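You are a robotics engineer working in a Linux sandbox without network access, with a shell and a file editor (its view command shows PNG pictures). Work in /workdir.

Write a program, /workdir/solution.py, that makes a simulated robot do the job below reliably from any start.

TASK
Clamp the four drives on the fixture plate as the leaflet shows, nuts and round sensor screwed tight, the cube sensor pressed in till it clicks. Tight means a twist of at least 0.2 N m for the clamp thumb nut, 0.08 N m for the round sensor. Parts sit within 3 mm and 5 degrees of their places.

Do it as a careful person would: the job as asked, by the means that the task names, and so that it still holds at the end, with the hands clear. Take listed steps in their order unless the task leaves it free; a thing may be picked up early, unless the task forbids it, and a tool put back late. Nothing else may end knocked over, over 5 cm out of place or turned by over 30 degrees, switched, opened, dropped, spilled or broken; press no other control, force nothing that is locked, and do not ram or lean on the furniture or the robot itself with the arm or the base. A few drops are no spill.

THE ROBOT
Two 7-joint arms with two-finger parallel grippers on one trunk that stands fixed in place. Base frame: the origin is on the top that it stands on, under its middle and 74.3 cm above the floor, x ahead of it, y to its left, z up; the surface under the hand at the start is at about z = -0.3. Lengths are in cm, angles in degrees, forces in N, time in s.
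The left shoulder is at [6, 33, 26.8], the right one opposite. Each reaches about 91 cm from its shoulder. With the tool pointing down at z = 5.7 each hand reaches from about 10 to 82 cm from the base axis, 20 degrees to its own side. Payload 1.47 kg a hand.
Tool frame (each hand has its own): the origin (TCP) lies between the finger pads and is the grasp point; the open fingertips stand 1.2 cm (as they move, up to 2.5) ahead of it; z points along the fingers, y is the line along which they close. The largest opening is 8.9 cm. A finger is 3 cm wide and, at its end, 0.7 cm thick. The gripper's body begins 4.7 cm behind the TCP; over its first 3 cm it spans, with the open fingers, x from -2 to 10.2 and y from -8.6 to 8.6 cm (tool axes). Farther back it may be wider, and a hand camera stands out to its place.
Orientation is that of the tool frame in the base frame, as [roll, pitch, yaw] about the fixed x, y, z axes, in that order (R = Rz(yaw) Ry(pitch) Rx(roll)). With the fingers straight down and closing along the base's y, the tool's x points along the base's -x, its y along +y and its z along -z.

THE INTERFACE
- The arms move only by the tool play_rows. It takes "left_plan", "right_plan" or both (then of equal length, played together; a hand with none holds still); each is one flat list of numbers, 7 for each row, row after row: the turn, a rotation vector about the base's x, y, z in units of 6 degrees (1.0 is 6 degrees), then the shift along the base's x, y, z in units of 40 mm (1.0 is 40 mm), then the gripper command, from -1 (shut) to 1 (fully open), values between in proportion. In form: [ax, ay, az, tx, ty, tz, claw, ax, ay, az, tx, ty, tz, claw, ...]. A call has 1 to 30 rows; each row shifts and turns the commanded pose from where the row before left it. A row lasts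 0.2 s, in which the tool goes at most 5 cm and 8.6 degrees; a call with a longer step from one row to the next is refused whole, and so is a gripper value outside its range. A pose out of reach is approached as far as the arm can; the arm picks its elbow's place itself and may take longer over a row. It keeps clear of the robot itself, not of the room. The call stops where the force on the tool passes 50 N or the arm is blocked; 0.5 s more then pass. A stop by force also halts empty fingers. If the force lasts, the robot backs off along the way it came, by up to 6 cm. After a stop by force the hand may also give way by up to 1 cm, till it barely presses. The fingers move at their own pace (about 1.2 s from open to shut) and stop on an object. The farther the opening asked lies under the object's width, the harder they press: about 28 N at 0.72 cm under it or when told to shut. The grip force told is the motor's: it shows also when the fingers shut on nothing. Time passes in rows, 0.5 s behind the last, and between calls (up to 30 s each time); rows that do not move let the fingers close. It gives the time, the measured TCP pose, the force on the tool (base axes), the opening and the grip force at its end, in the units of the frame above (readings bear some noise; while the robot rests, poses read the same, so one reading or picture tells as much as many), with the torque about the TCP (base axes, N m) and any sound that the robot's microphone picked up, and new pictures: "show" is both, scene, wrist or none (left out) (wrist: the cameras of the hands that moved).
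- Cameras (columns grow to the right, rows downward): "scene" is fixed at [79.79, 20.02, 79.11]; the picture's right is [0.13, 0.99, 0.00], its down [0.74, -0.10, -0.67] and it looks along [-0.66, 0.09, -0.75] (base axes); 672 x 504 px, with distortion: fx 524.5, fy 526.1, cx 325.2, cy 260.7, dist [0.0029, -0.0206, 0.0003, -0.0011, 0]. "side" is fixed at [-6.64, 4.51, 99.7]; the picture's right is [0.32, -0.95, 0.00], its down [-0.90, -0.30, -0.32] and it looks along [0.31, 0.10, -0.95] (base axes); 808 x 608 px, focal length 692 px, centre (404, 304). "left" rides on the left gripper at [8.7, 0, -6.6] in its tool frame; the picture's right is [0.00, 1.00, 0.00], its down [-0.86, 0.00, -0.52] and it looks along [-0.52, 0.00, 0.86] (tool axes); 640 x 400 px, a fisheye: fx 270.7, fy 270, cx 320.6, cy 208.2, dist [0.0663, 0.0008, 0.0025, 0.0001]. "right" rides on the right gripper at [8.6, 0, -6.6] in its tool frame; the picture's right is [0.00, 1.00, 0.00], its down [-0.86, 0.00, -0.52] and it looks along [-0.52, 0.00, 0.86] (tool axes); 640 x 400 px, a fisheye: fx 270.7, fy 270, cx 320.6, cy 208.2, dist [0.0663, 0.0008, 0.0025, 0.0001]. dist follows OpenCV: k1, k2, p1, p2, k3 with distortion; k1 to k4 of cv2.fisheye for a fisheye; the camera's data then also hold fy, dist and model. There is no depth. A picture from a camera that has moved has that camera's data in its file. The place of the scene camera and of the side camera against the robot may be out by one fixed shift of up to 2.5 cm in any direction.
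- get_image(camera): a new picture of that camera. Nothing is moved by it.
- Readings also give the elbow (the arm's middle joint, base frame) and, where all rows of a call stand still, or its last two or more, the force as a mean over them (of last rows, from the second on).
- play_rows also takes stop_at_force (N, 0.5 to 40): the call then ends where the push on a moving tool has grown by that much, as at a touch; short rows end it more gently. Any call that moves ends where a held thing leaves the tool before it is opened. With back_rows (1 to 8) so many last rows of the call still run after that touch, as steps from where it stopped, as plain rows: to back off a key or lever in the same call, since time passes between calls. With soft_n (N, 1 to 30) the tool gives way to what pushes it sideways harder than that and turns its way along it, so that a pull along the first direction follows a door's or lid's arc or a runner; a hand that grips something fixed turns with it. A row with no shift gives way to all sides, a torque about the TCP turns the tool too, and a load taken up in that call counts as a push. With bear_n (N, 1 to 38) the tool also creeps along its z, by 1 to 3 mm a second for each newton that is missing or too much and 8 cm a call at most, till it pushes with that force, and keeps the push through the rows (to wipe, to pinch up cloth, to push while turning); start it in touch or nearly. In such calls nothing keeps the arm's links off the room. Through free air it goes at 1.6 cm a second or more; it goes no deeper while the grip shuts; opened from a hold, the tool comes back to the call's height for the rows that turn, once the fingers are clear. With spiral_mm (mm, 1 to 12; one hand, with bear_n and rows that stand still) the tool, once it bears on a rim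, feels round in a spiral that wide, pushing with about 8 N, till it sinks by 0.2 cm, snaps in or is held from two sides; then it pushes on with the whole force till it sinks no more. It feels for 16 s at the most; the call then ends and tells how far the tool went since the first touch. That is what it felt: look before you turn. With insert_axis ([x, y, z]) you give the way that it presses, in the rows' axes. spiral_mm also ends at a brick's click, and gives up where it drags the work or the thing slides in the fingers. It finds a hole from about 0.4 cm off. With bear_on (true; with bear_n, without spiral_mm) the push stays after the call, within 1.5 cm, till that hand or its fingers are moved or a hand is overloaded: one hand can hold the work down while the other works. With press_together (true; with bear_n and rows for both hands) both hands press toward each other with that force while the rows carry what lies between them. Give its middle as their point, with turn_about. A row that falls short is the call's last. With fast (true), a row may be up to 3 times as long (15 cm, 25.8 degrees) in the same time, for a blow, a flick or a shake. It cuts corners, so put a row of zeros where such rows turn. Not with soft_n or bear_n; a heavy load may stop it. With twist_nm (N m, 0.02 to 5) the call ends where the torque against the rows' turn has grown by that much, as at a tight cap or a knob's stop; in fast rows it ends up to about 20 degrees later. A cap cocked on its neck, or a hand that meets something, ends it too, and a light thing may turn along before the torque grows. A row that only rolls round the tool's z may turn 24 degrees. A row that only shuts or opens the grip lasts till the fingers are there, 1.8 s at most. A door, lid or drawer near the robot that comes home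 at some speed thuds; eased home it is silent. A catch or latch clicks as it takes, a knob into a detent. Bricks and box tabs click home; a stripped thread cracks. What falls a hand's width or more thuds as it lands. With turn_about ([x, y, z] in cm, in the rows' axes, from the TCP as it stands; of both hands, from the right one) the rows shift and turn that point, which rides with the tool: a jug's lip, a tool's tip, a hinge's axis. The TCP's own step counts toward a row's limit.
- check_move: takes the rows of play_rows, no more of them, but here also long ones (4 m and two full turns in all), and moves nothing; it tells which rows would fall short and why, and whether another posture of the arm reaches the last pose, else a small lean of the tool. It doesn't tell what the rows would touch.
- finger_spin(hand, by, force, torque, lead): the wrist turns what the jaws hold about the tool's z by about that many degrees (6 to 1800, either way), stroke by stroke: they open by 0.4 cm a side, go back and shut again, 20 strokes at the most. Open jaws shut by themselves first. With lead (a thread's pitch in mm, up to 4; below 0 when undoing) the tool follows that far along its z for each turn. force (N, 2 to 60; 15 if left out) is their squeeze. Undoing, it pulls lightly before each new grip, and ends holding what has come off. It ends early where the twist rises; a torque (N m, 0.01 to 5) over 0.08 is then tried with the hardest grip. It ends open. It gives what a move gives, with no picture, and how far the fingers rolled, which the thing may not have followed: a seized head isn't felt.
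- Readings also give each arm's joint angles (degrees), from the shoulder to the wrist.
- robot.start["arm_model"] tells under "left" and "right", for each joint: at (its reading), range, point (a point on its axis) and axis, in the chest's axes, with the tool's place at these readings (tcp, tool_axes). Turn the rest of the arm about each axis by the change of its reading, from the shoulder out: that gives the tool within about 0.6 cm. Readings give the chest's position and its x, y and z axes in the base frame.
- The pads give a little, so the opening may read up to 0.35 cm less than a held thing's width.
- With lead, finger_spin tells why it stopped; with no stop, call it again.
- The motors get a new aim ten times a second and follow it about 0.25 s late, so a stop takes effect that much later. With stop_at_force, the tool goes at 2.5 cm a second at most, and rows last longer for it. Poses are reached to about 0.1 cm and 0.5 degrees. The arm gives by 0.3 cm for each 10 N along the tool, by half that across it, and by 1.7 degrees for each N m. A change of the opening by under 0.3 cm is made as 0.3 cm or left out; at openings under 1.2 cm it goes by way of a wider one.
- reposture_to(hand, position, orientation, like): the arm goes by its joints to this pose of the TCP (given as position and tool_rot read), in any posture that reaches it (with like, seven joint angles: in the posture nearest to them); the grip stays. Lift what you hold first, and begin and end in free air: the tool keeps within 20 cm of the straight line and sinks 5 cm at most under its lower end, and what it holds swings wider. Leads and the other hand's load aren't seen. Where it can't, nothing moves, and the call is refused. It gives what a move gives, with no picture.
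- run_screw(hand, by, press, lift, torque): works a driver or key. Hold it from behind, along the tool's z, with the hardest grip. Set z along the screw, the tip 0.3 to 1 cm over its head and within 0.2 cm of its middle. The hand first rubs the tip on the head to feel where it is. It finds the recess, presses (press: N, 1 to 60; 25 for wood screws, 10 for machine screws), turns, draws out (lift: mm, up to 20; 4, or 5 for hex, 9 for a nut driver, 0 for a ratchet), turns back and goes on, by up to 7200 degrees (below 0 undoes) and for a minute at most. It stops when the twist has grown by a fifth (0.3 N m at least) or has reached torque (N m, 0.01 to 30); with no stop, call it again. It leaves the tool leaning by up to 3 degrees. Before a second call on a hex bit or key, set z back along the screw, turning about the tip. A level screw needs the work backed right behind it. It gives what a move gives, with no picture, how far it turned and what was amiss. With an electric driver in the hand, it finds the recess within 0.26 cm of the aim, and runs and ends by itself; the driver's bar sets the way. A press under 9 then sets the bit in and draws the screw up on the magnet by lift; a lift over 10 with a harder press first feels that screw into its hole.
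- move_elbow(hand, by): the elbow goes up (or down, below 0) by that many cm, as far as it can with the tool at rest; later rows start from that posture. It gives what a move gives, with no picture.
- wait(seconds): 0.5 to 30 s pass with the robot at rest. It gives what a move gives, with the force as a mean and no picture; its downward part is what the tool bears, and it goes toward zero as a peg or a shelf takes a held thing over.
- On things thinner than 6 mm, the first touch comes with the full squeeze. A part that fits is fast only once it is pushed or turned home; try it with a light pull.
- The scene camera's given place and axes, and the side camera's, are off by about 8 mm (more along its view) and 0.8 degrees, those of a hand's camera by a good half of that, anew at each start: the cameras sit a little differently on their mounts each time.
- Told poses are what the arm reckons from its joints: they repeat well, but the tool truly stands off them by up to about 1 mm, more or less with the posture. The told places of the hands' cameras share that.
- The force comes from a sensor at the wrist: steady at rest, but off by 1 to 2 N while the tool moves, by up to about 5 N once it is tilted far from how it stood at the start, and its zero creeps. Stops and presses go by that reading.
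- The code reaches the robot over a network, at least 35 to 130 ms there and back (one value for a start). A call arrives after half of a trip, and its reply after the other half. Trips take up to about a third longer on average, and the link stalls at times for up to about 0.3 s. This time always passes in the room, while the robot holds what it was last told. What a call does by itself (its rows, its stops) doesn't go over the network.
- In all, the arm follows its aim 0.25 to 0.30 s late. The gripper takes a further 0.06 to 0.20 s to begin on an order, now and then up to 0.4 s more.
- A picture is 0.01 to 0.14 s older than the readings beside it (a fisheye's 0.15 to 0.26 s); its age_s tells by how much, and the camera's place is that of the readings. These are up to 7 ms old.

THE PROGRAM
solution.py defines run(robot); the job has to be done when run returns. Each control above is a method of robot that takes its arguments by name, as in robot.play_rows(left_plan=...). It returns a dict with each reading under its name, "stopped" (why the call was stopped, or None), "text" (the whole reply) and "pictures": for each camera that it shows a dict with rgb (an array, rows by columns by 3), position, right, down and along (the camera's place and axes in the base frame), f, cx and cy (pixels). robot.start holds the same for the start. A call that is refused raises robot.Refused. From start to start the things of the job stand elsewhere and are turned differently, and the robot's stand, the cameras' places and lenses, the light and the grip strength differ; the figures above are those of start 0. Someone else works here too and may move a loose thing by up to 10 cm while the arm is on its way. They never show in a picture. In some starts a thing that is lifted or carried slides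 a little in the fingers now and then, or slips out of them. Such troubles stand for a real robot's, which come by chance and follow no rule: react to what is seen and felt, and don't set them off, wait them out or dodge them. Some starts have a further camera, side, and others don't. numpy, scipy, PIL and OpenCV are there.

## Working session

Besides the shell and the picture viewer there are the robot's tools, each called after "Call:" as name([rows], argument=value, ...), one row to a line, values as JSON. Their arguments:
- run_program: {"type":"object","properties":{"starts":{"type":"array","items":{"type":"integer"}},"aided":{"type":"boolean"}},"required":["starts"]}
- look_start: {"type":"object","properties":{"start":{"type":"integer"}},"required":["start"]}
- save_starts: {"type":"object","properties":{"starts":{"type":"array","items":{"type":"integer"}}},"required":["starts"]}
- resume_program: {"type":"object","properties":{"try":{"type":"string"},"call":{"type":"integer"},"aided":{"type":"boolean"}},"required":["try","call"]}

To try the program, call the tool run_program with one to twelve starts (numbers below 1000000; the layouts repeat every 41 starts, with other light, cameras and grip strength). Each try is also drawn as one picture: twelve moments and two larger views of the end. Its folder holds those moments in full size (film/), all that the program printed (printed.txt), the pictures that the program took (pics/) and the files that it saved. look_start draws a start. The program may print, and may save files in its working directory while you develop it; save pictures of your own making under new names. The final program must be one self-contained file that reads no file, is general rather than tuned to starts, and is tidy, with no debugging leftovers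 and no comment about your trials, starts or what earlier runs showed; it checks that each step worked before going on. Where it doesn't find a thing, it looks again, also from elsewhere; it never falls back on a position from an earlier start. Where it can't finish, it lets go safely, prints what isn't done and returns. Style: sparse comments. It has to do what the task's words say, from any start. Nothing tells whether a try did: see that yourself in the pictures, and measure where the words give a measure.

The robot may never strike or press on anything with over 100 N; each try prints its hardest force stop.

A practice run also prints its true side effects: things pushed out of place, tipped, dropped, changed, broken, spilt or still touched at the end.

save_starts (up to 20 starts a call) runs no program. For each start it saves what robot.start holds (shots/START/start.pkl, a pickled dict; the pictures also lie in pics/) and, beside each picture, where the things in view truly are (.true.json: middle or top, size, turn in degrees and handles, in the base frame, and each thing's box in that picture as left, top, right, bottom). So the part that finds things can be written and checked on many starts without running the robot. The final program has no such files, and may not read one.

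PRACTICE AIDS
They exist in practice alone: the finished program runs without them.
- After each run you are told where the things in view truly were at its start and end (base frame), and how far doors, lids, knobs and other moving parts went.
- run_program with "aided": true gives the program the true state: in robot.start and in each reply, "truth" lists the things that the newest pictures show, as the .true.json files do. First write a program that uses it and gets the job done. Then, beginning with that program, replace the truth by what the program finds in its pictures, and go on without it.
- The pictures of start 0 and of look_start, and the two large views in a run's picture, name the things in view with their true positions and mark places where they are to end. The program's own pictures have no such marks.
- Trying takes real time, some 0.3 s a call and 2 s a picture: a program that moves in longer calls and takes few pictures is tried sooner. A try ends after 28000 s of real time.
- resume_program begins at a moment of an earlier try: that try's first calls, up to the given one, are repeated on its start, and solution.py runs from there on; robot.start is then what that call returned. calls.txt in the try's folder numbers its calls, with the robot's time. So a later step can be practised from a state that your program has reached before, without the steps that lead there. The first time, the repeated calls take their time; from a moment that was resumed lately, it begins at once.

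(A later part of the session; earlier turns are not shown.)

Call:
run_program(starts=[5,8,9,11,12,17,18,21,22,23,24,25], aided=true)

```text
start 5: the program ran to its end; ended at 1301 s after 534 calls; force stops 0; side effects: none; picture: runs/025_start5/film.png
truly, at the start (base frame, cm): fixture plate middle [28.1, 16.5, 5.2], turned -90.0 degrees; comb block middle [43.0, 36.1, 1.1], turned -159.0 degrees; comb block middle [42.0, 20.0, 1.1], turned -81.0 degrees; red test drive middle [26.6, 32.8, 3.7], turned -98.0 degrees; yellow test drive middle [27.3, 37.9, 3.7], turned -98.0 degrees; blue test drive middle [26.2, 30.2, 3.7], turned -98.0 degrees; green test drive middle [26.9, 35.3, 3.7], turned -98.0 degrees; spacer sleeve middle [38.6, 2.4, 3.8], turned -87.0 degrees; spacer sleeve middle [38.8, -3.2, 3.8], turned -87.0 degrees; clamp bar middle [10.4, 16.5, 0.4], turned -48.0 degrees; clamp thumb nut middle [43.1, -12.9, 0.5], turned 138.0 degrees; clamp thumb nut middle [16.4, 5.7, 0.5], turned 173.0 degrees; round sensor middle [19.2, -0.6, 0.4], turned 82.0 degrees; cube sensor middle [32.6, -9.5, 0.4], turned 66.0 degrees; peg board middle [32.5, -0.7, 0.7], turned -87.0 degrees; memory strip middle [30.7, -13.8, 1.7], turned 0.0 degrees
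truly, at the end (base frame, cm): fixture plate middle [28.0, 16.6, 5.2], turned -91.0 degrees; comb block middle [23.2, 16.6, 2.4], turned -91.0 degrees; comb block middle [32.9, 16.5, 2.4], turned 89.0 degrees; red test drive middle [28.2, 20.5, 5.2], turned -90.0 degrees; yellow test drive middle [28.1, 17.9, 5.2], turned -91.0 degrees; blue test drive middle [28.0, 15.2, 5.2], turned -90.0 degrees; green test drive middle [28.0, 12.6, 5.2], turned -91.0 degrees; spacer sleeve middle [28.2, 23.8, 5.0], turned -92.0 degrees; spacer sleeve middle [28.0, 9.4, 5.0], turned -95.0 degrees; clamp bar middle [28.0, 16.6, 9.5], turned -90.0 degrees; clamp thumb nut middle [28.1, 23.8, 10.8], turned 120.0 degrees; clamp thumb nut middle [27.9, 9.4, 10.8], turned 149.0 degrees; round sensor middle [22.7, 9.2, 3.5], turned -43.0 degrees; cube sensor middle [28.0, 16.6, 11.0], turned -90.0 degrees
The fixture is built.

start 8: the program ran to its end; ended at 719 s after 349 calls; force stops 0; side effects: none; picture: runs/025_start8/film.png
truly, at the start (base frame, cm): fixture plate middle [23.0, 15.9, 5.3], turned 158.0 degrees; comb block middle [37.5, 7.0, 1.2], turned 69.0 degrees; comb block middle [45.8, 14.3, 1.2], turned 82.0 degrees; red test drive middle [27.2, 31.2, 3.8], turned -96.0 degrees; yellow test drive middle [27.7, 36.4, 3.8], turned -96.0 degrees; blue test drive middle [26.9, 28.7, 3.8], turned -96.0 degrees; green test drive middle [27.4, 33.8, 3.8], turned -96.0 degrees; spacer sleeve middle [35.2, -4.2, 4.0], turned -92.0 degrees; spacer sleeve middle [35.0, -9.8, 4.0], turned -92.0 degrees; clamp bar middle [40.4, 24.0, 0.5], turned 88.0 degrees; clamp thumb nut middle [8.4, 4.4, 0.7], turned -99.0 degrees; clamp thumb nut middle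 [22.9, -5.3, 1.3], turned -116.0 degrees; round sensor middle [44.0, 2.5, 0.6], turned 76.0 degrees; cube sensor middle [28.1, 1.8, 0.5], turned 63.0 degrees; drive fixture leaflet middle [58.4, 10.6, 13.0], turned -95.0 degrees; peg board middle [28.9, -6.8, 0.8], turned -92.0 degrees
truly, at the end (base frame, cm): fixture plate middle [23.0, 16.1, 5.3], turned 157.0 degrees; comb block middle [37.1, 6.0, 5.0], turned -106.0 degrees; comb block middle [45.8, 14.3, 1.2], turned 82.0 degrees; red test drive middle [27.2, 31.2, 3.8], turned -96.0 degrees; yellow test drive middle [27.7, 36.4, 3.8], turned -96.0 degrees; blue test drive middle [26.9, 28.7, 3.8], turned -96.0 degrees; green test drive middle [27.4, 33.8, 3.8], turned -96.0 degrees; spacer sleeve middle [35.2, -4.2, 4.0], turned -92.0 degrees; spacer sleeve middle [35.0, -9.8, 4.0], turned -92.0 degrees; clamp bar middle [40.4, 24.0, 0.5], turned 88.0 degrees; clamp thumb nut middle [8.4, 4.4, 0.7], turned -99.0 degrees; clamp thumb nut middle [22.9, -5.3, 1.3], turned -116.0 degrees; round sensor middle [18.2, 23.8, 3.7], turned -179.0 degrees; cube sensor middle [28.1, 1.8, 0.5], turned 63.0 degrees
Trying again: the first comb is no longer where it was.
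Trying again: the first comb is no longer where it was.
Trying again: the first comb is no longer where it was.
Trying again: the first comb is no longer where it was.
Trying again: the first comb is no longer where it was.
Trying again: the first comb is no longer where it was.
Trying again: the first comb is no longer where it was.
Stopping: the first comb is no longer where it was.
Not done: first comb, second comb, red drive, yellow drive, blue drive, green drive, first sleeve, second sleeve, clamp bar, first thumb nut, second thumb nut, cube sensor.

start 9: the program ran to its end; ended at 1417 s after 634 calls; force stops 0; side effects: none; picture: runs/025_start9/film.png
truly, at the start (base frame, cm): fixture plate middle [28.4, 16.5, 5.0], turned -97.0 degrees; comb block middle [48.2, 18.4, 0.8], turned -101.0 degrees; comb block middle [45.4, 4.2, 0.8], turned -87.0 degrees; red test drive middle [31.7, 31.6, 3.4], turned -100.0 degrees; yellow test drive middle [32.6, 36.8, 3.4], turned -100.0 degrees; blue test drive middle [31.3, 29.1, 3.4], turned -100.0 degrees; green test drive middle [32.2, 34.2, 3.4], turned -100.0 degrees; spacer sleeve middle [33.0, -1.4, 3.6], turned -93.0 degrees; spacer sleeve middle [32.7, -7.0, 3.6], turned -93.0 degrees; clamp bar middle [40.0, 15.1, 0.2], turned -97.0 degrees; clamp thumb nut middle [46.6, -13.8, 0.3], turned 176.0 degrees; clamp thumb nut middle [14.0, 15.2, 0.3], turned -46.0 degrees; round sensor middle [42.7, 32.6, 0.2], turned 172.0 degrees; cube sensor middle [39.7, -2.1, 0.1], turned -128.0 degrees; drive fixture leaflet middle [60.6, 12.7, 12.6], turned -97.0 degrees; peg board middle [26.7, -3.9, 0.4], turned -93.0 degrees
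truly, at the end (base frame, cm): fixture plate middle [28.3, 16.5, 5.0], turned -97.0 degrees; comb block middle [33.1, 15.9, 2.1], turned 83.0 degrees; comb block middle [23.4, 17.1, 2.1], turned -97.0 degrees; red test drive middle [28.6, 20.3, 4.9], turned -97.0 degrees; yellow test drive middle [28.3, 17.7, 4.9], turned -97.0 degrees; blue test drive middle [28.1, 15.2, 4.9], turned -97.0 degrees; green test drive middle [27.7, 12.6, 4.9], turned -97.0 degrees; spacer sleeve middle [29.1, 23.6, 4.8], turned -90.0 degrees; spacer sleeve middle [27.4, 9.3, 4.8], turned -90.0 degrees; clamp bar middle [28.3, 16.4, 9.3], turned -97.0 degrees; clamp thumb nut middle [27.4, 9.3, 10.6], turned 159.0 degrees; clamp thumb nut middle [29.2, 23.6, 10.6], turned -105.0 degrees; round sensor middle [22.2, 9.8, 3.3], turned 58.0 degrees; cube sensor middle [28.3, 16.4, 10.8], turned 83.0 degrees
Trying again: the second thumb nut is no longer where it was.
The fixture is built.

start 11: the program ran to its end; ended at 1272 s after 572 calls; force stops 0; side effects: none; picture: runs/025_start11/film.png
truly, at the start (base frame, cm): fixture plate middle [21.0, 15.5, 5.0], turned -83.0 degrees; comb block middle [39.1, 31.3, 0.9], turned 124.0 degrees; comb block middle [42.2, -5.1, 0.9], turned -93.0 degrees; red test drive middle [25.1, 31.7, 3.5], turned -92.0 degrees; yellow test drive middle [25.3, 36.9, 3.5], turned -92.0 degrees; blue test drive middle [25.1, 29.1, 3.5], turned -92.0 degrees; green test drive middle [25.2, 34.3, 3.5], turned -92.0 degrees; spacer sleeve middle [34.6, 0.1, 3.7], turned -93.0 degrees; spacer sleeve middle [34.3, -5.5, 3.7], turned -93.0 degrees; clamp bar middle [38.7, 15.1, 0.3], turned -135.0 degrees; clamp thumb nut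 middle [33.5, -10.5, 0.4], turned -4.0 degrees; clamp thumb nut middle [15.4, -5.2, 0.4], turned 134.0 degrees; round sensor middle [26.7, 1.5, 0.9], turned -21.0 degrees; cube sensor middle [26.6, -4.5, 0.8], turned 31.0 degrees; drive fixture leaflet middle [58.2, 12.8, 12.7], turned -91.0 degrees; peg board middle [28.3, -2.4, 0.5], turned -93.0 degrees
truly, at the end (base frame, cm): fixture plate middle [21.0, 15.2, 5.0], turned -83.0 degrees; comb block middle [25.9, 15.8, 2.2], turned 97.0 degrees; comb block middle [16.2, 14.6, 2.2], turned -83.0 degrees; red test drive middle [20.5, 19.1, 5.0], turned -83.0 degrees; yellow test drive middle [20.8, 16.5, 5.0], turned -83.0 degrees; blue test drive middle [21.1, 13.9, 5.0], turned -84.0 degrees; green test drive middle [21.4, 11.3, 5.0], turned -84.0 degrees; spacer sleeve middle [20.2, 22.3, 4.9], turned -84.0 degrees; spacer sleeve middle [21.9, 8.1, 4.9], turned -77.0 degrees; clamp bar middle [21.0, 15.2, 9.4], turned -83.0 degrees; clamp thumb nut middle [20.1, 22.3, 10.7], turned -28.0 degrees; clamp thumb nut middle [21.8, 8.0, 10.7], turned 115.0 degrees; round sensor middle [16.7, 7.2, 3.4], turned -56.0 degrees; cube sensor middle [21.0, 15.2, 10.8], turned 97.0 degrees
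Trying again: the first thumb nut is no longer where it was.
The fixture is built.

start 12: the program ran to its end; ended at 1346 s after 617 calls; force stops 0; side effects: none; picture: runs/025_start12/film.png
truly, at the start (base frame, cm): fixture plate middle [25.6, 14.9, 5.4], turned 15.0 degrees; comb block middle [49.2, 24.3, 1.3], turned 100.0 degrees; comb block middle [47.0, 2.5, 1.3], turned 84.0 degrees; red test drive middle [31.8, 29.4, 3.9], turned -92.0 degrees; yellow test drive middle [32.0, 34.6, 3.9], turned -92.0 degrees; blue test drive middle [31.7, 26.8, 3.9], turned -92.0 degrees; green test drive middle [31.9, 32.0, 3.9], turned -92.0 degrees; spacer sleeve middle [29.3, -0.2, 4.1], turned -71.0 degrees; spacer sleeve middle [31.1, -5.5, 4.1], turned -71.0 degrees; clamp bar middle [41.1, 14.9, 0.6], turned -87.0 degrees; clamp thumb nut middle [44.5, -6.3, 0.8], turned 69.0 degrees; clamp thumb nut middle [21.6, -0.6, 1.4], turned 169.0 degrees; round sensor middle [13.3, -15.5, 0.7], turned -6.0 degrees; cube sensor middle [49.2, 14.8, 0.6], turned -124.0 degrees; drive fixture leaflet middle [62.9, 11.4, 13.1], turned -92.0 degrees; peg board middle [24.4, -4.8, 0.9], turned -71.0 degrees
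truly, at the end (base frame, cm): fixture plate middle [25.7, 14.8, 5.4], turned 16.0 degrees; comb block middle [24.4, 19.5, 2.6], turned -164.0 degrees; comb block middle [27.1, 10.1, 2.6], turned 16.0 degrees; red test drive middle [22.0, 13.7, 5.4], turned 16.0 degrees; yellow test drive middle [24.4, 14.4, 5.4], turned 16.0 degrees; blue test drive middle [27.1, 15.1, 5.4], turned 16.0 degrees; green test drive middle [29.4, 15.9, 5.4], turned 16.0 degrees; spacer sleeve middle [18.8, 12.8, 5.3], turned -79.0 degrees; spacer sleeve middle [32.6, 16.7, 5.3], turned -79.0 degrees; clamp bar middle [25.7, 14.8, 9.7], turned -164.0 degrees; clamp thumb nut middle [32.6, 16.8, 11.1], turned 29.0 degrees; clamp thumb nut middle [18.7, 12.8, 11.1], turned 155.0 degrees; round sensor middle [34.2, 11.9, 3.8], turned -38.0 degrees; cube sensor middle [25.7, 14.8, 11.2], turned 106.0 degrees
Trying again: something is in the way of the round sensor.
Trying again: the first comb is not seen in its seat.
The fixture is built.

start 17: the program ran to its end; ended at 1580 s after 757 calls; force stops 0; side effects: none; picture: runs/025_start17/film.png
truly, at the start (base frame, cm): fixture plate middle [21.2, 16.6, 4.9], turned -86.0 degrees; comb block middle [7.8, 18.9, 0.8], turned -84.0 degrees; comb block middle [39.1, 3.6, 0.8], turned 98.0 degrees; red test drive middle [21.9, 32.3, 3.4], turned -90.0 degrees; yellow test drive middle [21.9, 37.5, 3.4], turned -90.0 degrees; blue test drive middle [22.0, 29.7, 3.4], turned -90.0 degrees; green test drive middle [21.9, 34.9, 3.4], turned -90.0 degrees; spacer sleeve middle [32.0, 3.6, 3.5], turned -85.0 degrees; spacer sleeve middle [32.5, -2.0, 3.5], turned -85.0 degrees; clamp bar middle [33.9, 32.5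, 0.1], turned -85.0 degrees; clamp thumb nut middle [23.0, -8.0, 0.2], turned -35.0 degrees; clamp thumb nut middle [9.2, -6.2, 0.2], turned -96.0 degrees; round sensor middle [23.9, 2.7, 0.7], turned 130.0 degrees; cube sensor middle [36.7, 18.0, 0.1], turned 146.0 degrees; drive fixture leaflet middle [52.2, 19.6, 12.5], turned -87.0 degrees; peg board middle [26.1, 0.2, 0.4], turned -85.0 degrees
truly, at the end (base frame, cm): fixture plate middle [21.1, 16.7, 4.9], turned -86.0 degrees; comb block middle [16.2, 16.3, 2.1], turned -86.0 degrees; comb block middle [25.9, 17.0, 2.1], turned 94.0 degrees; red test drive middle [20.8, 20.5, 4.9], turned -86.0 degrees; yellow test drive middle [20.9, 17.9, 4.9], turned -86.0 degrees; blue test drive middle [21.1, 15.4, 4.9], turned -86.0 degrees; green test drive middle [21.3, 12.8, 4.9], turned -86.0 degrees; spacer sleeve middle [20.5, 23.8, 4.7], turned -87.0 degrees; spacer sleeve middle [21.5, 9.5, 4.7], turned -79.0 degrees; clamp bar middle [21.1, 16.7, 9.2], turned -85.0 degrees; clamp thumb nut middle [20.6, 23.9, 10.5], turned -66.0 degrees; clamp thumb nut middle [21.6, 9.5, 10.5], turned -118.0 degrees; round sensor middle [16.4, 8.9, 3.2], turned -119.0 degrees; cube sensor middle [21.1, 16.7, 10.7], turned -86.0 degrees
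Trying again: the round sensor slipped out of the fingers.
Trying again: the round sensor slipped out of the fingers.
Trying again: the first thumb nut is no longer where it was.
The fixture is built.

start 18: the program ran to its end; ended at 1226 s after 545 calls; force stops 0; side effects: none; picture: runs/025_start18/film.png
truly, at the start (base frame, cm): fixture plate middle [32.8, 28.0, 5.5], turned -153.0 degrees; comb block middle [43.1, 45.9, 1.4], turned -150.0 degrees; comb block middle [48.1, 34.2, 1.4], turned -79.0 degrees; red test drive middle [28.4, 44.9, 4.0], turned -93.0 degrees; yellow test drive middle [28.6, 50.1, 4.0], turned -93.0 degrees; blue test drive middle [28.3, 42.3, 4.0], turned -93.0 degrees; green test drive middle [28.5, 47.5, 4.0], turned -93.0 degrees; spacer sleeve middle [37.8, 9.3, 4.1], turned -92.0 degrees; spacer sleeve middle [37.6, 3.7, 4.1], turned -92.0 degrees; clamp bar middle [4.1, 15.2, 0.7], turned 79.0 degrees; clamp thumb nut middle [31.6, 9.6, 1.4], turned -92.0 degrees; clamp thumb nut middle [44.5, 6.0, 0.8], turned 13.0 degrees; round sensor middle [23.4, 12.9, 1.1], turned 88.0 degrees; cube sensor middle [32.1, 2.7, 1.3], turned -13.0 degrees; drive holder middle [28.5, 46.2, 1.1], turned -93.0 degrees; memory strip middle [29.6, -3.1, 2.0], turned -4.0 degrees
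truly, at the end (base frame, cm): fixture plate middle [32.7, 28.0, 5.5], turned -153.0 degrees; comb block middle [34.9, 23.6, 2.7], turned 27.0 degrees; comb block middle [30.5, 32.3, 2.7], turned -153.0 degrees; red test drive middle [36.2, 29.7, 5.5], turned -153.0 degrees; yellow test drive middle [33.9, 28.5, 5.5], turned -153.0 degrees; blue test drive middle [31.6, 27.4, 5.5], turned -153.0 degrees; green test drive middle [29.2, 26.2, 5.5], turned -153.0 degrees; spacer sleeve middle [39.2, 31.2, 5.3], turned -86.0 degrees; spacer sleeve middle [26.3, 24.8, 5.3], turned -92.0 degrees; clamp bar middle [32.7, 28.0, 9.8], turned -154.0 degrees; clamp thumb nut middle [39.2, 31.2, 11.1], turned -117.0 degrees; clamp thumb nut middle [26.3, 24.8, 11.1], turned -20.0 degrees; round sensor middle [23.8, 29.3, 3.9], turned -25.0 degrees; cube sensor middle [32.7, 28.0, 11.3], turned -64.0 degrees
Trying again: the red drive is not seen in its seat.
Trying again: the green drive is not seen in its seat.
The fixture is built.

start 21: the program ran to its end; ended at 1353 s after 633 calls; force stops 0; side effects: none; picture: runs/025_start21/film.png
truly, at the start (base frame, cm): fixture plate middle [13.5, 14.7, 5.6], turned 15.0 degrees; comb block middle [41.9, 13.4, 1.5], turned 96.0 degrees; comb block middle [41.1, -0.4, 1.5], turned 111.0 degrees; red test drive middle [27.5, 30.6, 4.1], turned -86.0 degrees; yellow test drive middle [27.1, 35.8, 4.1], turned -86.0 degrees; blue test drive middle [27.7, 28.0, 4.1], turned -86.0 degrees; green test drive middle [27.3, 33.2, 4.1], turned -86.0 degrees; spacer sleeve middle [34.1, 1.3, 4.2], turned -86.0 degrees; spacer sleeve middle [34.6, -4.3, 4.2], turned -86.0 degrees; clamp bar middle [34.1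, 14.6, 0.8], turned -109.0 degrees; clamp thumb nut middle [35.1, -10.0, 0.9], turned -20.0 degrees; clamp thumb nut middle [22.6, -4.1, 1.5], turned 173.0 degrees; round sensor middle [12.5, -10.5, 0.8], turned 118.0 degrees; cube sensor middle [11.0, -1.0, 0.8], turned -3.0 degrees; drive fixture leaflet middle [56.3, 20.3, 13.2], turned -82.0 degrees; peg board middle [28.2, -2.0, 1.1], turned -86.0 degrees
truly, at the end (base frame, cm): fixture plate middle [13.6, 14.9, 5.6], turned 17.0 degrees; comb block middle [15.0, 10.2, 2.8], turned 17.0 degrees; comb block middle [12.1, 19.6, 2.8], turned -162.0 degrees; red test drive middle [9.9, 13.7, 5.6], turned 17.0 degrees; yellow test drive middle [12.4, 14.5, 5.6], turned 17.0 degrees; blue test drive middle [14.8, 15.4, 5.6], turned 17.0 degrees; green test drive middle [17.3, 16.0, 5.6], turned 17.0 degrees; spacer sleeve middle [6.7, 12.8, 5.4], turned -45.0 degrees; spacer sleeve middle [20.4, 17.1, 5.4], turned -68.0 degrees; clamp bar middle [13.6, 14.9, 9.9], turned -163.0 degrees; clamp thumb nut middle [20.4, 17.1, 11.2], turned -44.0 degrees; clamp thumb nut middle [6.7, 12.8, 11.2], turned 152.0 degrees; round sensor middle [22.2, 12.2, 3.9], turned 25.0 degrees; cube sensor middle [13.6, 14.9, 11.4], turned -163.0 degrees
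Trying again: the round sensor is no longer where it was.
The fixture is built.

start 22: the program ran to its end; ended at 1556 s after 691 calls; force stops 0; side effects: none; picture: runs/025_start22/film.png
truly, at the start (base frame, cm): fixture plate middle [16.2, 16.9, 5.2], turned -87.0 degrees; comb block middle [28.2, 14.0, 1.1], turned -94.0 degrees; comb block middle [40.3, 10.9, 1.1], turned 75.0 degrees; red test drive middle [23.2, 32.4, 3.7], turned -91.0 degrees; yellow test drive middle [23.3, 37.6, 3.7], turned -91.0 degrees; blue test drive middle [23.2, 29.8, 3.7], turned -91.0 degrees; green test drive middle [23.3, 35.0, 3.7], turned -91.0 degrees; spacer sleeve middle [21.8, 2.0, 3.9], turned -83.0 degrees; spacer sleeve middle [22.4, -3.6, 3.9], turned -83.0 degrees; clamp bar middle [34.3, 18.3, 0.4], turned -89.0 degrees; clamp thumb nut middle [8.6, -0.9, 1.2], turned -107.0 degrees; clamp thumb nut middle [40.7, -8.6, 0.6], turned 97.0 degrees; round sensor middle [34.1, -2.9, 0.5], turned 126.0 degrees; cube sensor middle [28.6, -4.1, 0.4], turned 165.0 degrees; drive fixture leaflet middle [54.5, 15.2, 12.9], turned -91.0 degrees; memory strip middle [24.3, -14.7, 1.8], turned -1.0 degrees
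truly, at the end (base frame, cm): fixture plate middle [16.1, 16.9, 5.2], turned -88.0 degrees; comb block middle [21.0, 17.1, 2.4], turned 92.0 degrees; comb block middle [11.2, 16.7, 2.4], turned -88.0 degrees; red test drive middle [16.1, 20.8, 5.2], turned -88.0 degrees; yellow test drive middle [16.1, 18.1, 5.2], turned -88.0 degrees; blue test drive middle [16.1, 15.6, 5.2], turned -88.0 degrees; green test drive middle [16.3, 13.0, 5.2], turned -88.0 degrees; spacer sleeve middle [15.9, 24.0, 5.1], turned -58.0 degrees; spacer sleeve middle [16.4, 9.7, 5.1], turned -92.0 degrees; clamp bar middle [16.1, 16.8, 9.6], turned -88.0 degrees; clamp thumb nut middle [16.4, 9.7, 10.9], turned -115.0 degrees; clamp thumb nut middle [15.9, 24.1, 10.9], turned 103.0 degrees; round sensor middle [11.2, 9.3, 3.6], turned -111.0 degrees; cube sensor middle [16.1, 16.8, 11.0], turned 2.0 degrees
Trying again: the round sensor is no longer where it was.
Trying again: the first comb slipped out of the fingers.
Trying again: the cube sensor slipped out of the fingers.
The fixture is built.

start 23: the program ran to its end; ended at 1509 s after 725 calls; force stops 0; side effects: none; picture: runs/025_start23/film.png
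truly, at the start (base frame, cm): fixture plate middle [28.9, 24.7, 4.9], turned -86.0 degrees; comb block middle [44.0, 22.1, 0.8], turned 58.0 degrees; comb block middle [46.1, 10.4, 0.8], turned 73.0 degrees; red test drive middle [30.6, 40.3, 3.4], turned -81.0 degrees; yellow test drive middle [29.8, 45.4, 3.4], turned -81.0 degrees; blue test drive middle [31.0, 37.7, 3.4], turned -81.0 degrees; green test drive middle [30.2, 42.9, 3.4], turned -81.0 degrees; spacer sleeve middle [38.5, 10.3, 3.5], turned -86.0 degrees; spacer sleeve middle [38.9, 4.7, 3.5], turned -86.0 degrees; clamp bar middle [40.6, 39.4, 0.1], turned 96.0 degrees; clamp thumb nut middle [8.9, 7.3, 0.2], turned -178.0 degrees; clamp thumb nut middle [28.7, 5.3, 0.8], turned 104.0 degrees; round sensor middle [10.5, 2.1, 0.1], turned 138.0 degrees; cube sensor middle [16.4, 18.5, 0.1], turned 33.0 degrees; drive holder middle [30.4, 41.6, 0.5], turned -81.0 degrees; peg board middle [32.5, 7.1, 0.4], turned -86.0 degrees
truly, at the end (base frame, cm): fixture plate middle [28.8, 24.6, 4.9], turned -86.0 degrees; comb block middle [23.9, 24.2, 2.1], turned -86.0 degrees; comb block middle [33.7, 24.9, 2.1], turned 94.0 degrees; red test drive middle [28.6, 28.5, 4.9], turned -86.0 degrees; yellow test drive middle [28.8, 25.8, 4.9], turned -86.0 degrees; blue test drive middle [29.0, 23.3, 4.9], turned -86.0 degrees; green test drive middle [29.0, 20.7, 4.9], turned -86.0 degrees; spacer sleeve middle [28.3, 31.7, 4.7], turned -84.0 degrees; spacer sleeve middle [29.4, 17.4, 4.7], turned -84.0 degrees; clamp bar middle [28.8, 24.5, 9.2], turned 94.0 degrees; clamp thumb nut middle [29.3, 17.4, 10.5], turned 174.0 degrees; clamp thumb nut middle [28.3, 31.7, 10.5], turned 83.0 degrees; round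 sensor middle [24.2, 16.8, 3.2], turned -87.0 degrees; cube sensor middle [28.8, 24.5, 10.7], turned 94.0 degrees
Trying again: the first sleeve is no longer where it was.
Trying again: the clamp bar is no longer where it was.
Trying again: the clamp bar slipped out of the fingers.
The fixture is built.

start 24: the program ran to its end; ended at 1292 s after 572 calls; force stops 0; side effects: none; picture: runs/025_start24/film.png
truly, at the start (base frame, cm): fixture plate middle [21.9, 12.0, 5.0], turned -49.0 degrees; comb block middle [47.1, 30.5, 0.9], turned 6.0 degrees; comb block middle [46.9, -0.3, 0.9], turned 88.0 degrees; red test drive middle [32.0, 28.7, 3.5], turned -95.0 degrees; yellow test drive middle [32.5, 33.9, 3.5], turned -95.0 degrees; blue test drive middle [31.8, 26.1, 3.5], turned -95.0 degrees; green test drive middle [32.3, 31.3, 3.5], turned -95.0 degrees; spacer sleeve middle [37.5, -5.9, 3.6], turned -91.0 degrees; spacer sleeve middle [37.4, -11.5, 3.6], turned -91.0 degrees; clamp bar middle [40.3, 10.4, 0.2], turned -79.0 degrees; clamp thumb nut middle [44.3, -9.4, 0.3], turned 144.0 degrees; clamp thumb nut middle [32.2, -6.1, 0.9], turned 111.0 degrees; round sensor middle [41.7, -1.1, 0.2], turned 38.0 degrees; cube sensor middle [42.8, -15.7, 0.2], turned 48.0 degrees; drive fixture leaflet middle [60.6, 2.9, 12.6], turned -94.0 degrees; drive holder middle [32.1, 30.0, 0.6], turned -95.0 degrees
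truly, at the end (base frame, cm): fixture plate middle [22.0, 12.2, 5.0], turned -51.0 degrees; comb block middle [18.2, 9.1, 2.2], turned -51.0 degrees; comb block middle [25.8, 15.2, 2.2], turned 129.0 degrees; red test drive middle [19.5, 15.1, 5.0], turned -50.0 degrees; yellow test drive middle [21.2, 13.1, 5.0], turned -51.0 degrees; blue test drive middle [22.8, 11.1, 5.0], turned -51.0 degrees; green test drive middle [24.5, 9.1, 5.0], turned -51.0 degrees; spacer sleeve middle [17.6, 17.8, 4.8], turned -80.0 degrees; spacer sleeve middle [26.5, 6.5, 4.8], turned -84.0 degrees; clamp bar middle [22.1, 12.2, 9.3], turned -51.0 degrees; clamp thumb nut middle [26.5, 6.5, 10.6], turned 101.0 degrees; clamp thumb nut middle [17.5, 17.8, 10.6], turned 92.0 degrees; round sensor middle [22.6, 3.1, 3.3], turned 40.0 degrees; cube sensor middle [22.1, 12.2, 10.8], turned -51.0 degrees
The fixture is built.

start 25: the program ran to its end; ended at 1423 s after 674 calls; force stops 0; side effects: none; picture: runs/025_start25/film.png
truly, at the start (base frame, cm): fixture plate middle [31.3, 17.3, 4.9], turned -95.0 degrees; comb block middle [50.1, 22.6, 0.8], turned 83.0 degrees; comb block middle [41.1, 34.4, 0.8], turned -6.0 degrees; red test drive middle [27.3, 34.8, 3.4], turned -88.0 degrees; yellow test drive middle [27.1, 40.0, 3.4], turned -88.0 degrees; blue test drive middle [27.4, 32.2, 3.4], turned -88.0 degrees; green test drive middle [27.2, 37.4, 3.4], turned -88.0 degrees; spacer sleeve middle [37.3, 0.5, 3.5], turned -88.0 degrees; spacer sleeve middle [37.5, -5.1, 3.5], turned -88.0 degrees; clamp bar middle [43.7, 14.5, 0.1], turned -103.0 degrees; clamp thumb nut middle [18.9, 18.7, 0.2], turned 148.0 degrees; clamp thumb nut middle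 [16.7, 6.7, 0.2], turned 148.0 degrees; round sensor middle [49.3, 1.4, 0.1], turned -116.0 degrees; cube sensor middle [49.0, -1.8, 0.1], turned 154.0 degrees; drive holder middle [27.2, 36.1, 0.5], turned -88.0 degrees; peg board middle [31.2, -2.5, 0.4], turned -88.0 degrees
truly, at the end (base frame, cm): fixture plate middle [31.3, 17.1, 4.9], turned -94.0 degrees; comb block middle [36.2, 16.7, 2.1], turned 86.0 degrees; comb block middle [26.4, 17.4, 2.1], turned -94.0 degrees; red test drive middle [31.5, 20.9, 4.9], turned -94.0 degrees; yellow test drive middle [31.4, 18.4, 4.9], turned -94.0 degrees; blue test drive middle [31.3, 15.8, 4.9], turned -95.0 degrees; green test drive middle [31.1, 13.2, 4.9], turned -95.0 degrees; spacer sleeve middle [31.8, 24.2, 4.7], turned -87.0 degrees; spacer sleeve middle [30.7, 10.0, 4.7], turned -102.0 degrees; clamp bar middle [31.4, 17.0, 9.2], turned -94.0 degrees; clamp thumb nut middle [31.9, 24.3, 10.5], turned 135.0 degrees; clamp thumb nut middle [30.8, 9.9, 10.5], turned 116.0 degrees; round sensor middle [25.6, 10.1, 3.2], turned 105.0 degrees; cube sensor middle [31.4, 17.0, 10.7], turned -94.0 degrees
Trying again: the blue drive is not seen in its seat.
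Trying again: the clamp bar does not go into its seat.
The fixture is built.
```

```bash
cd /workdir && wc -l src/* && ls runs | tail -15
```

```text
    99 src/a_geom.py
   110 src/b_arm.py
   246 src/c_shapes.py
   317 src/d_vision.py
   131 src/f_world.py
   254 src/g_motion.py
   214 src/h_finding.py
   223 src/k_grasps.py
   198 src/m_looking.py
   309 src/n_job.py
  2101 total
024_start3
024_start4
024_start6
025_start11
025_start12
025_start17
025_start18
025_start21
025_start22
025_start23
025_start24
025_start25
025_start5
025_start8
025_start9
```

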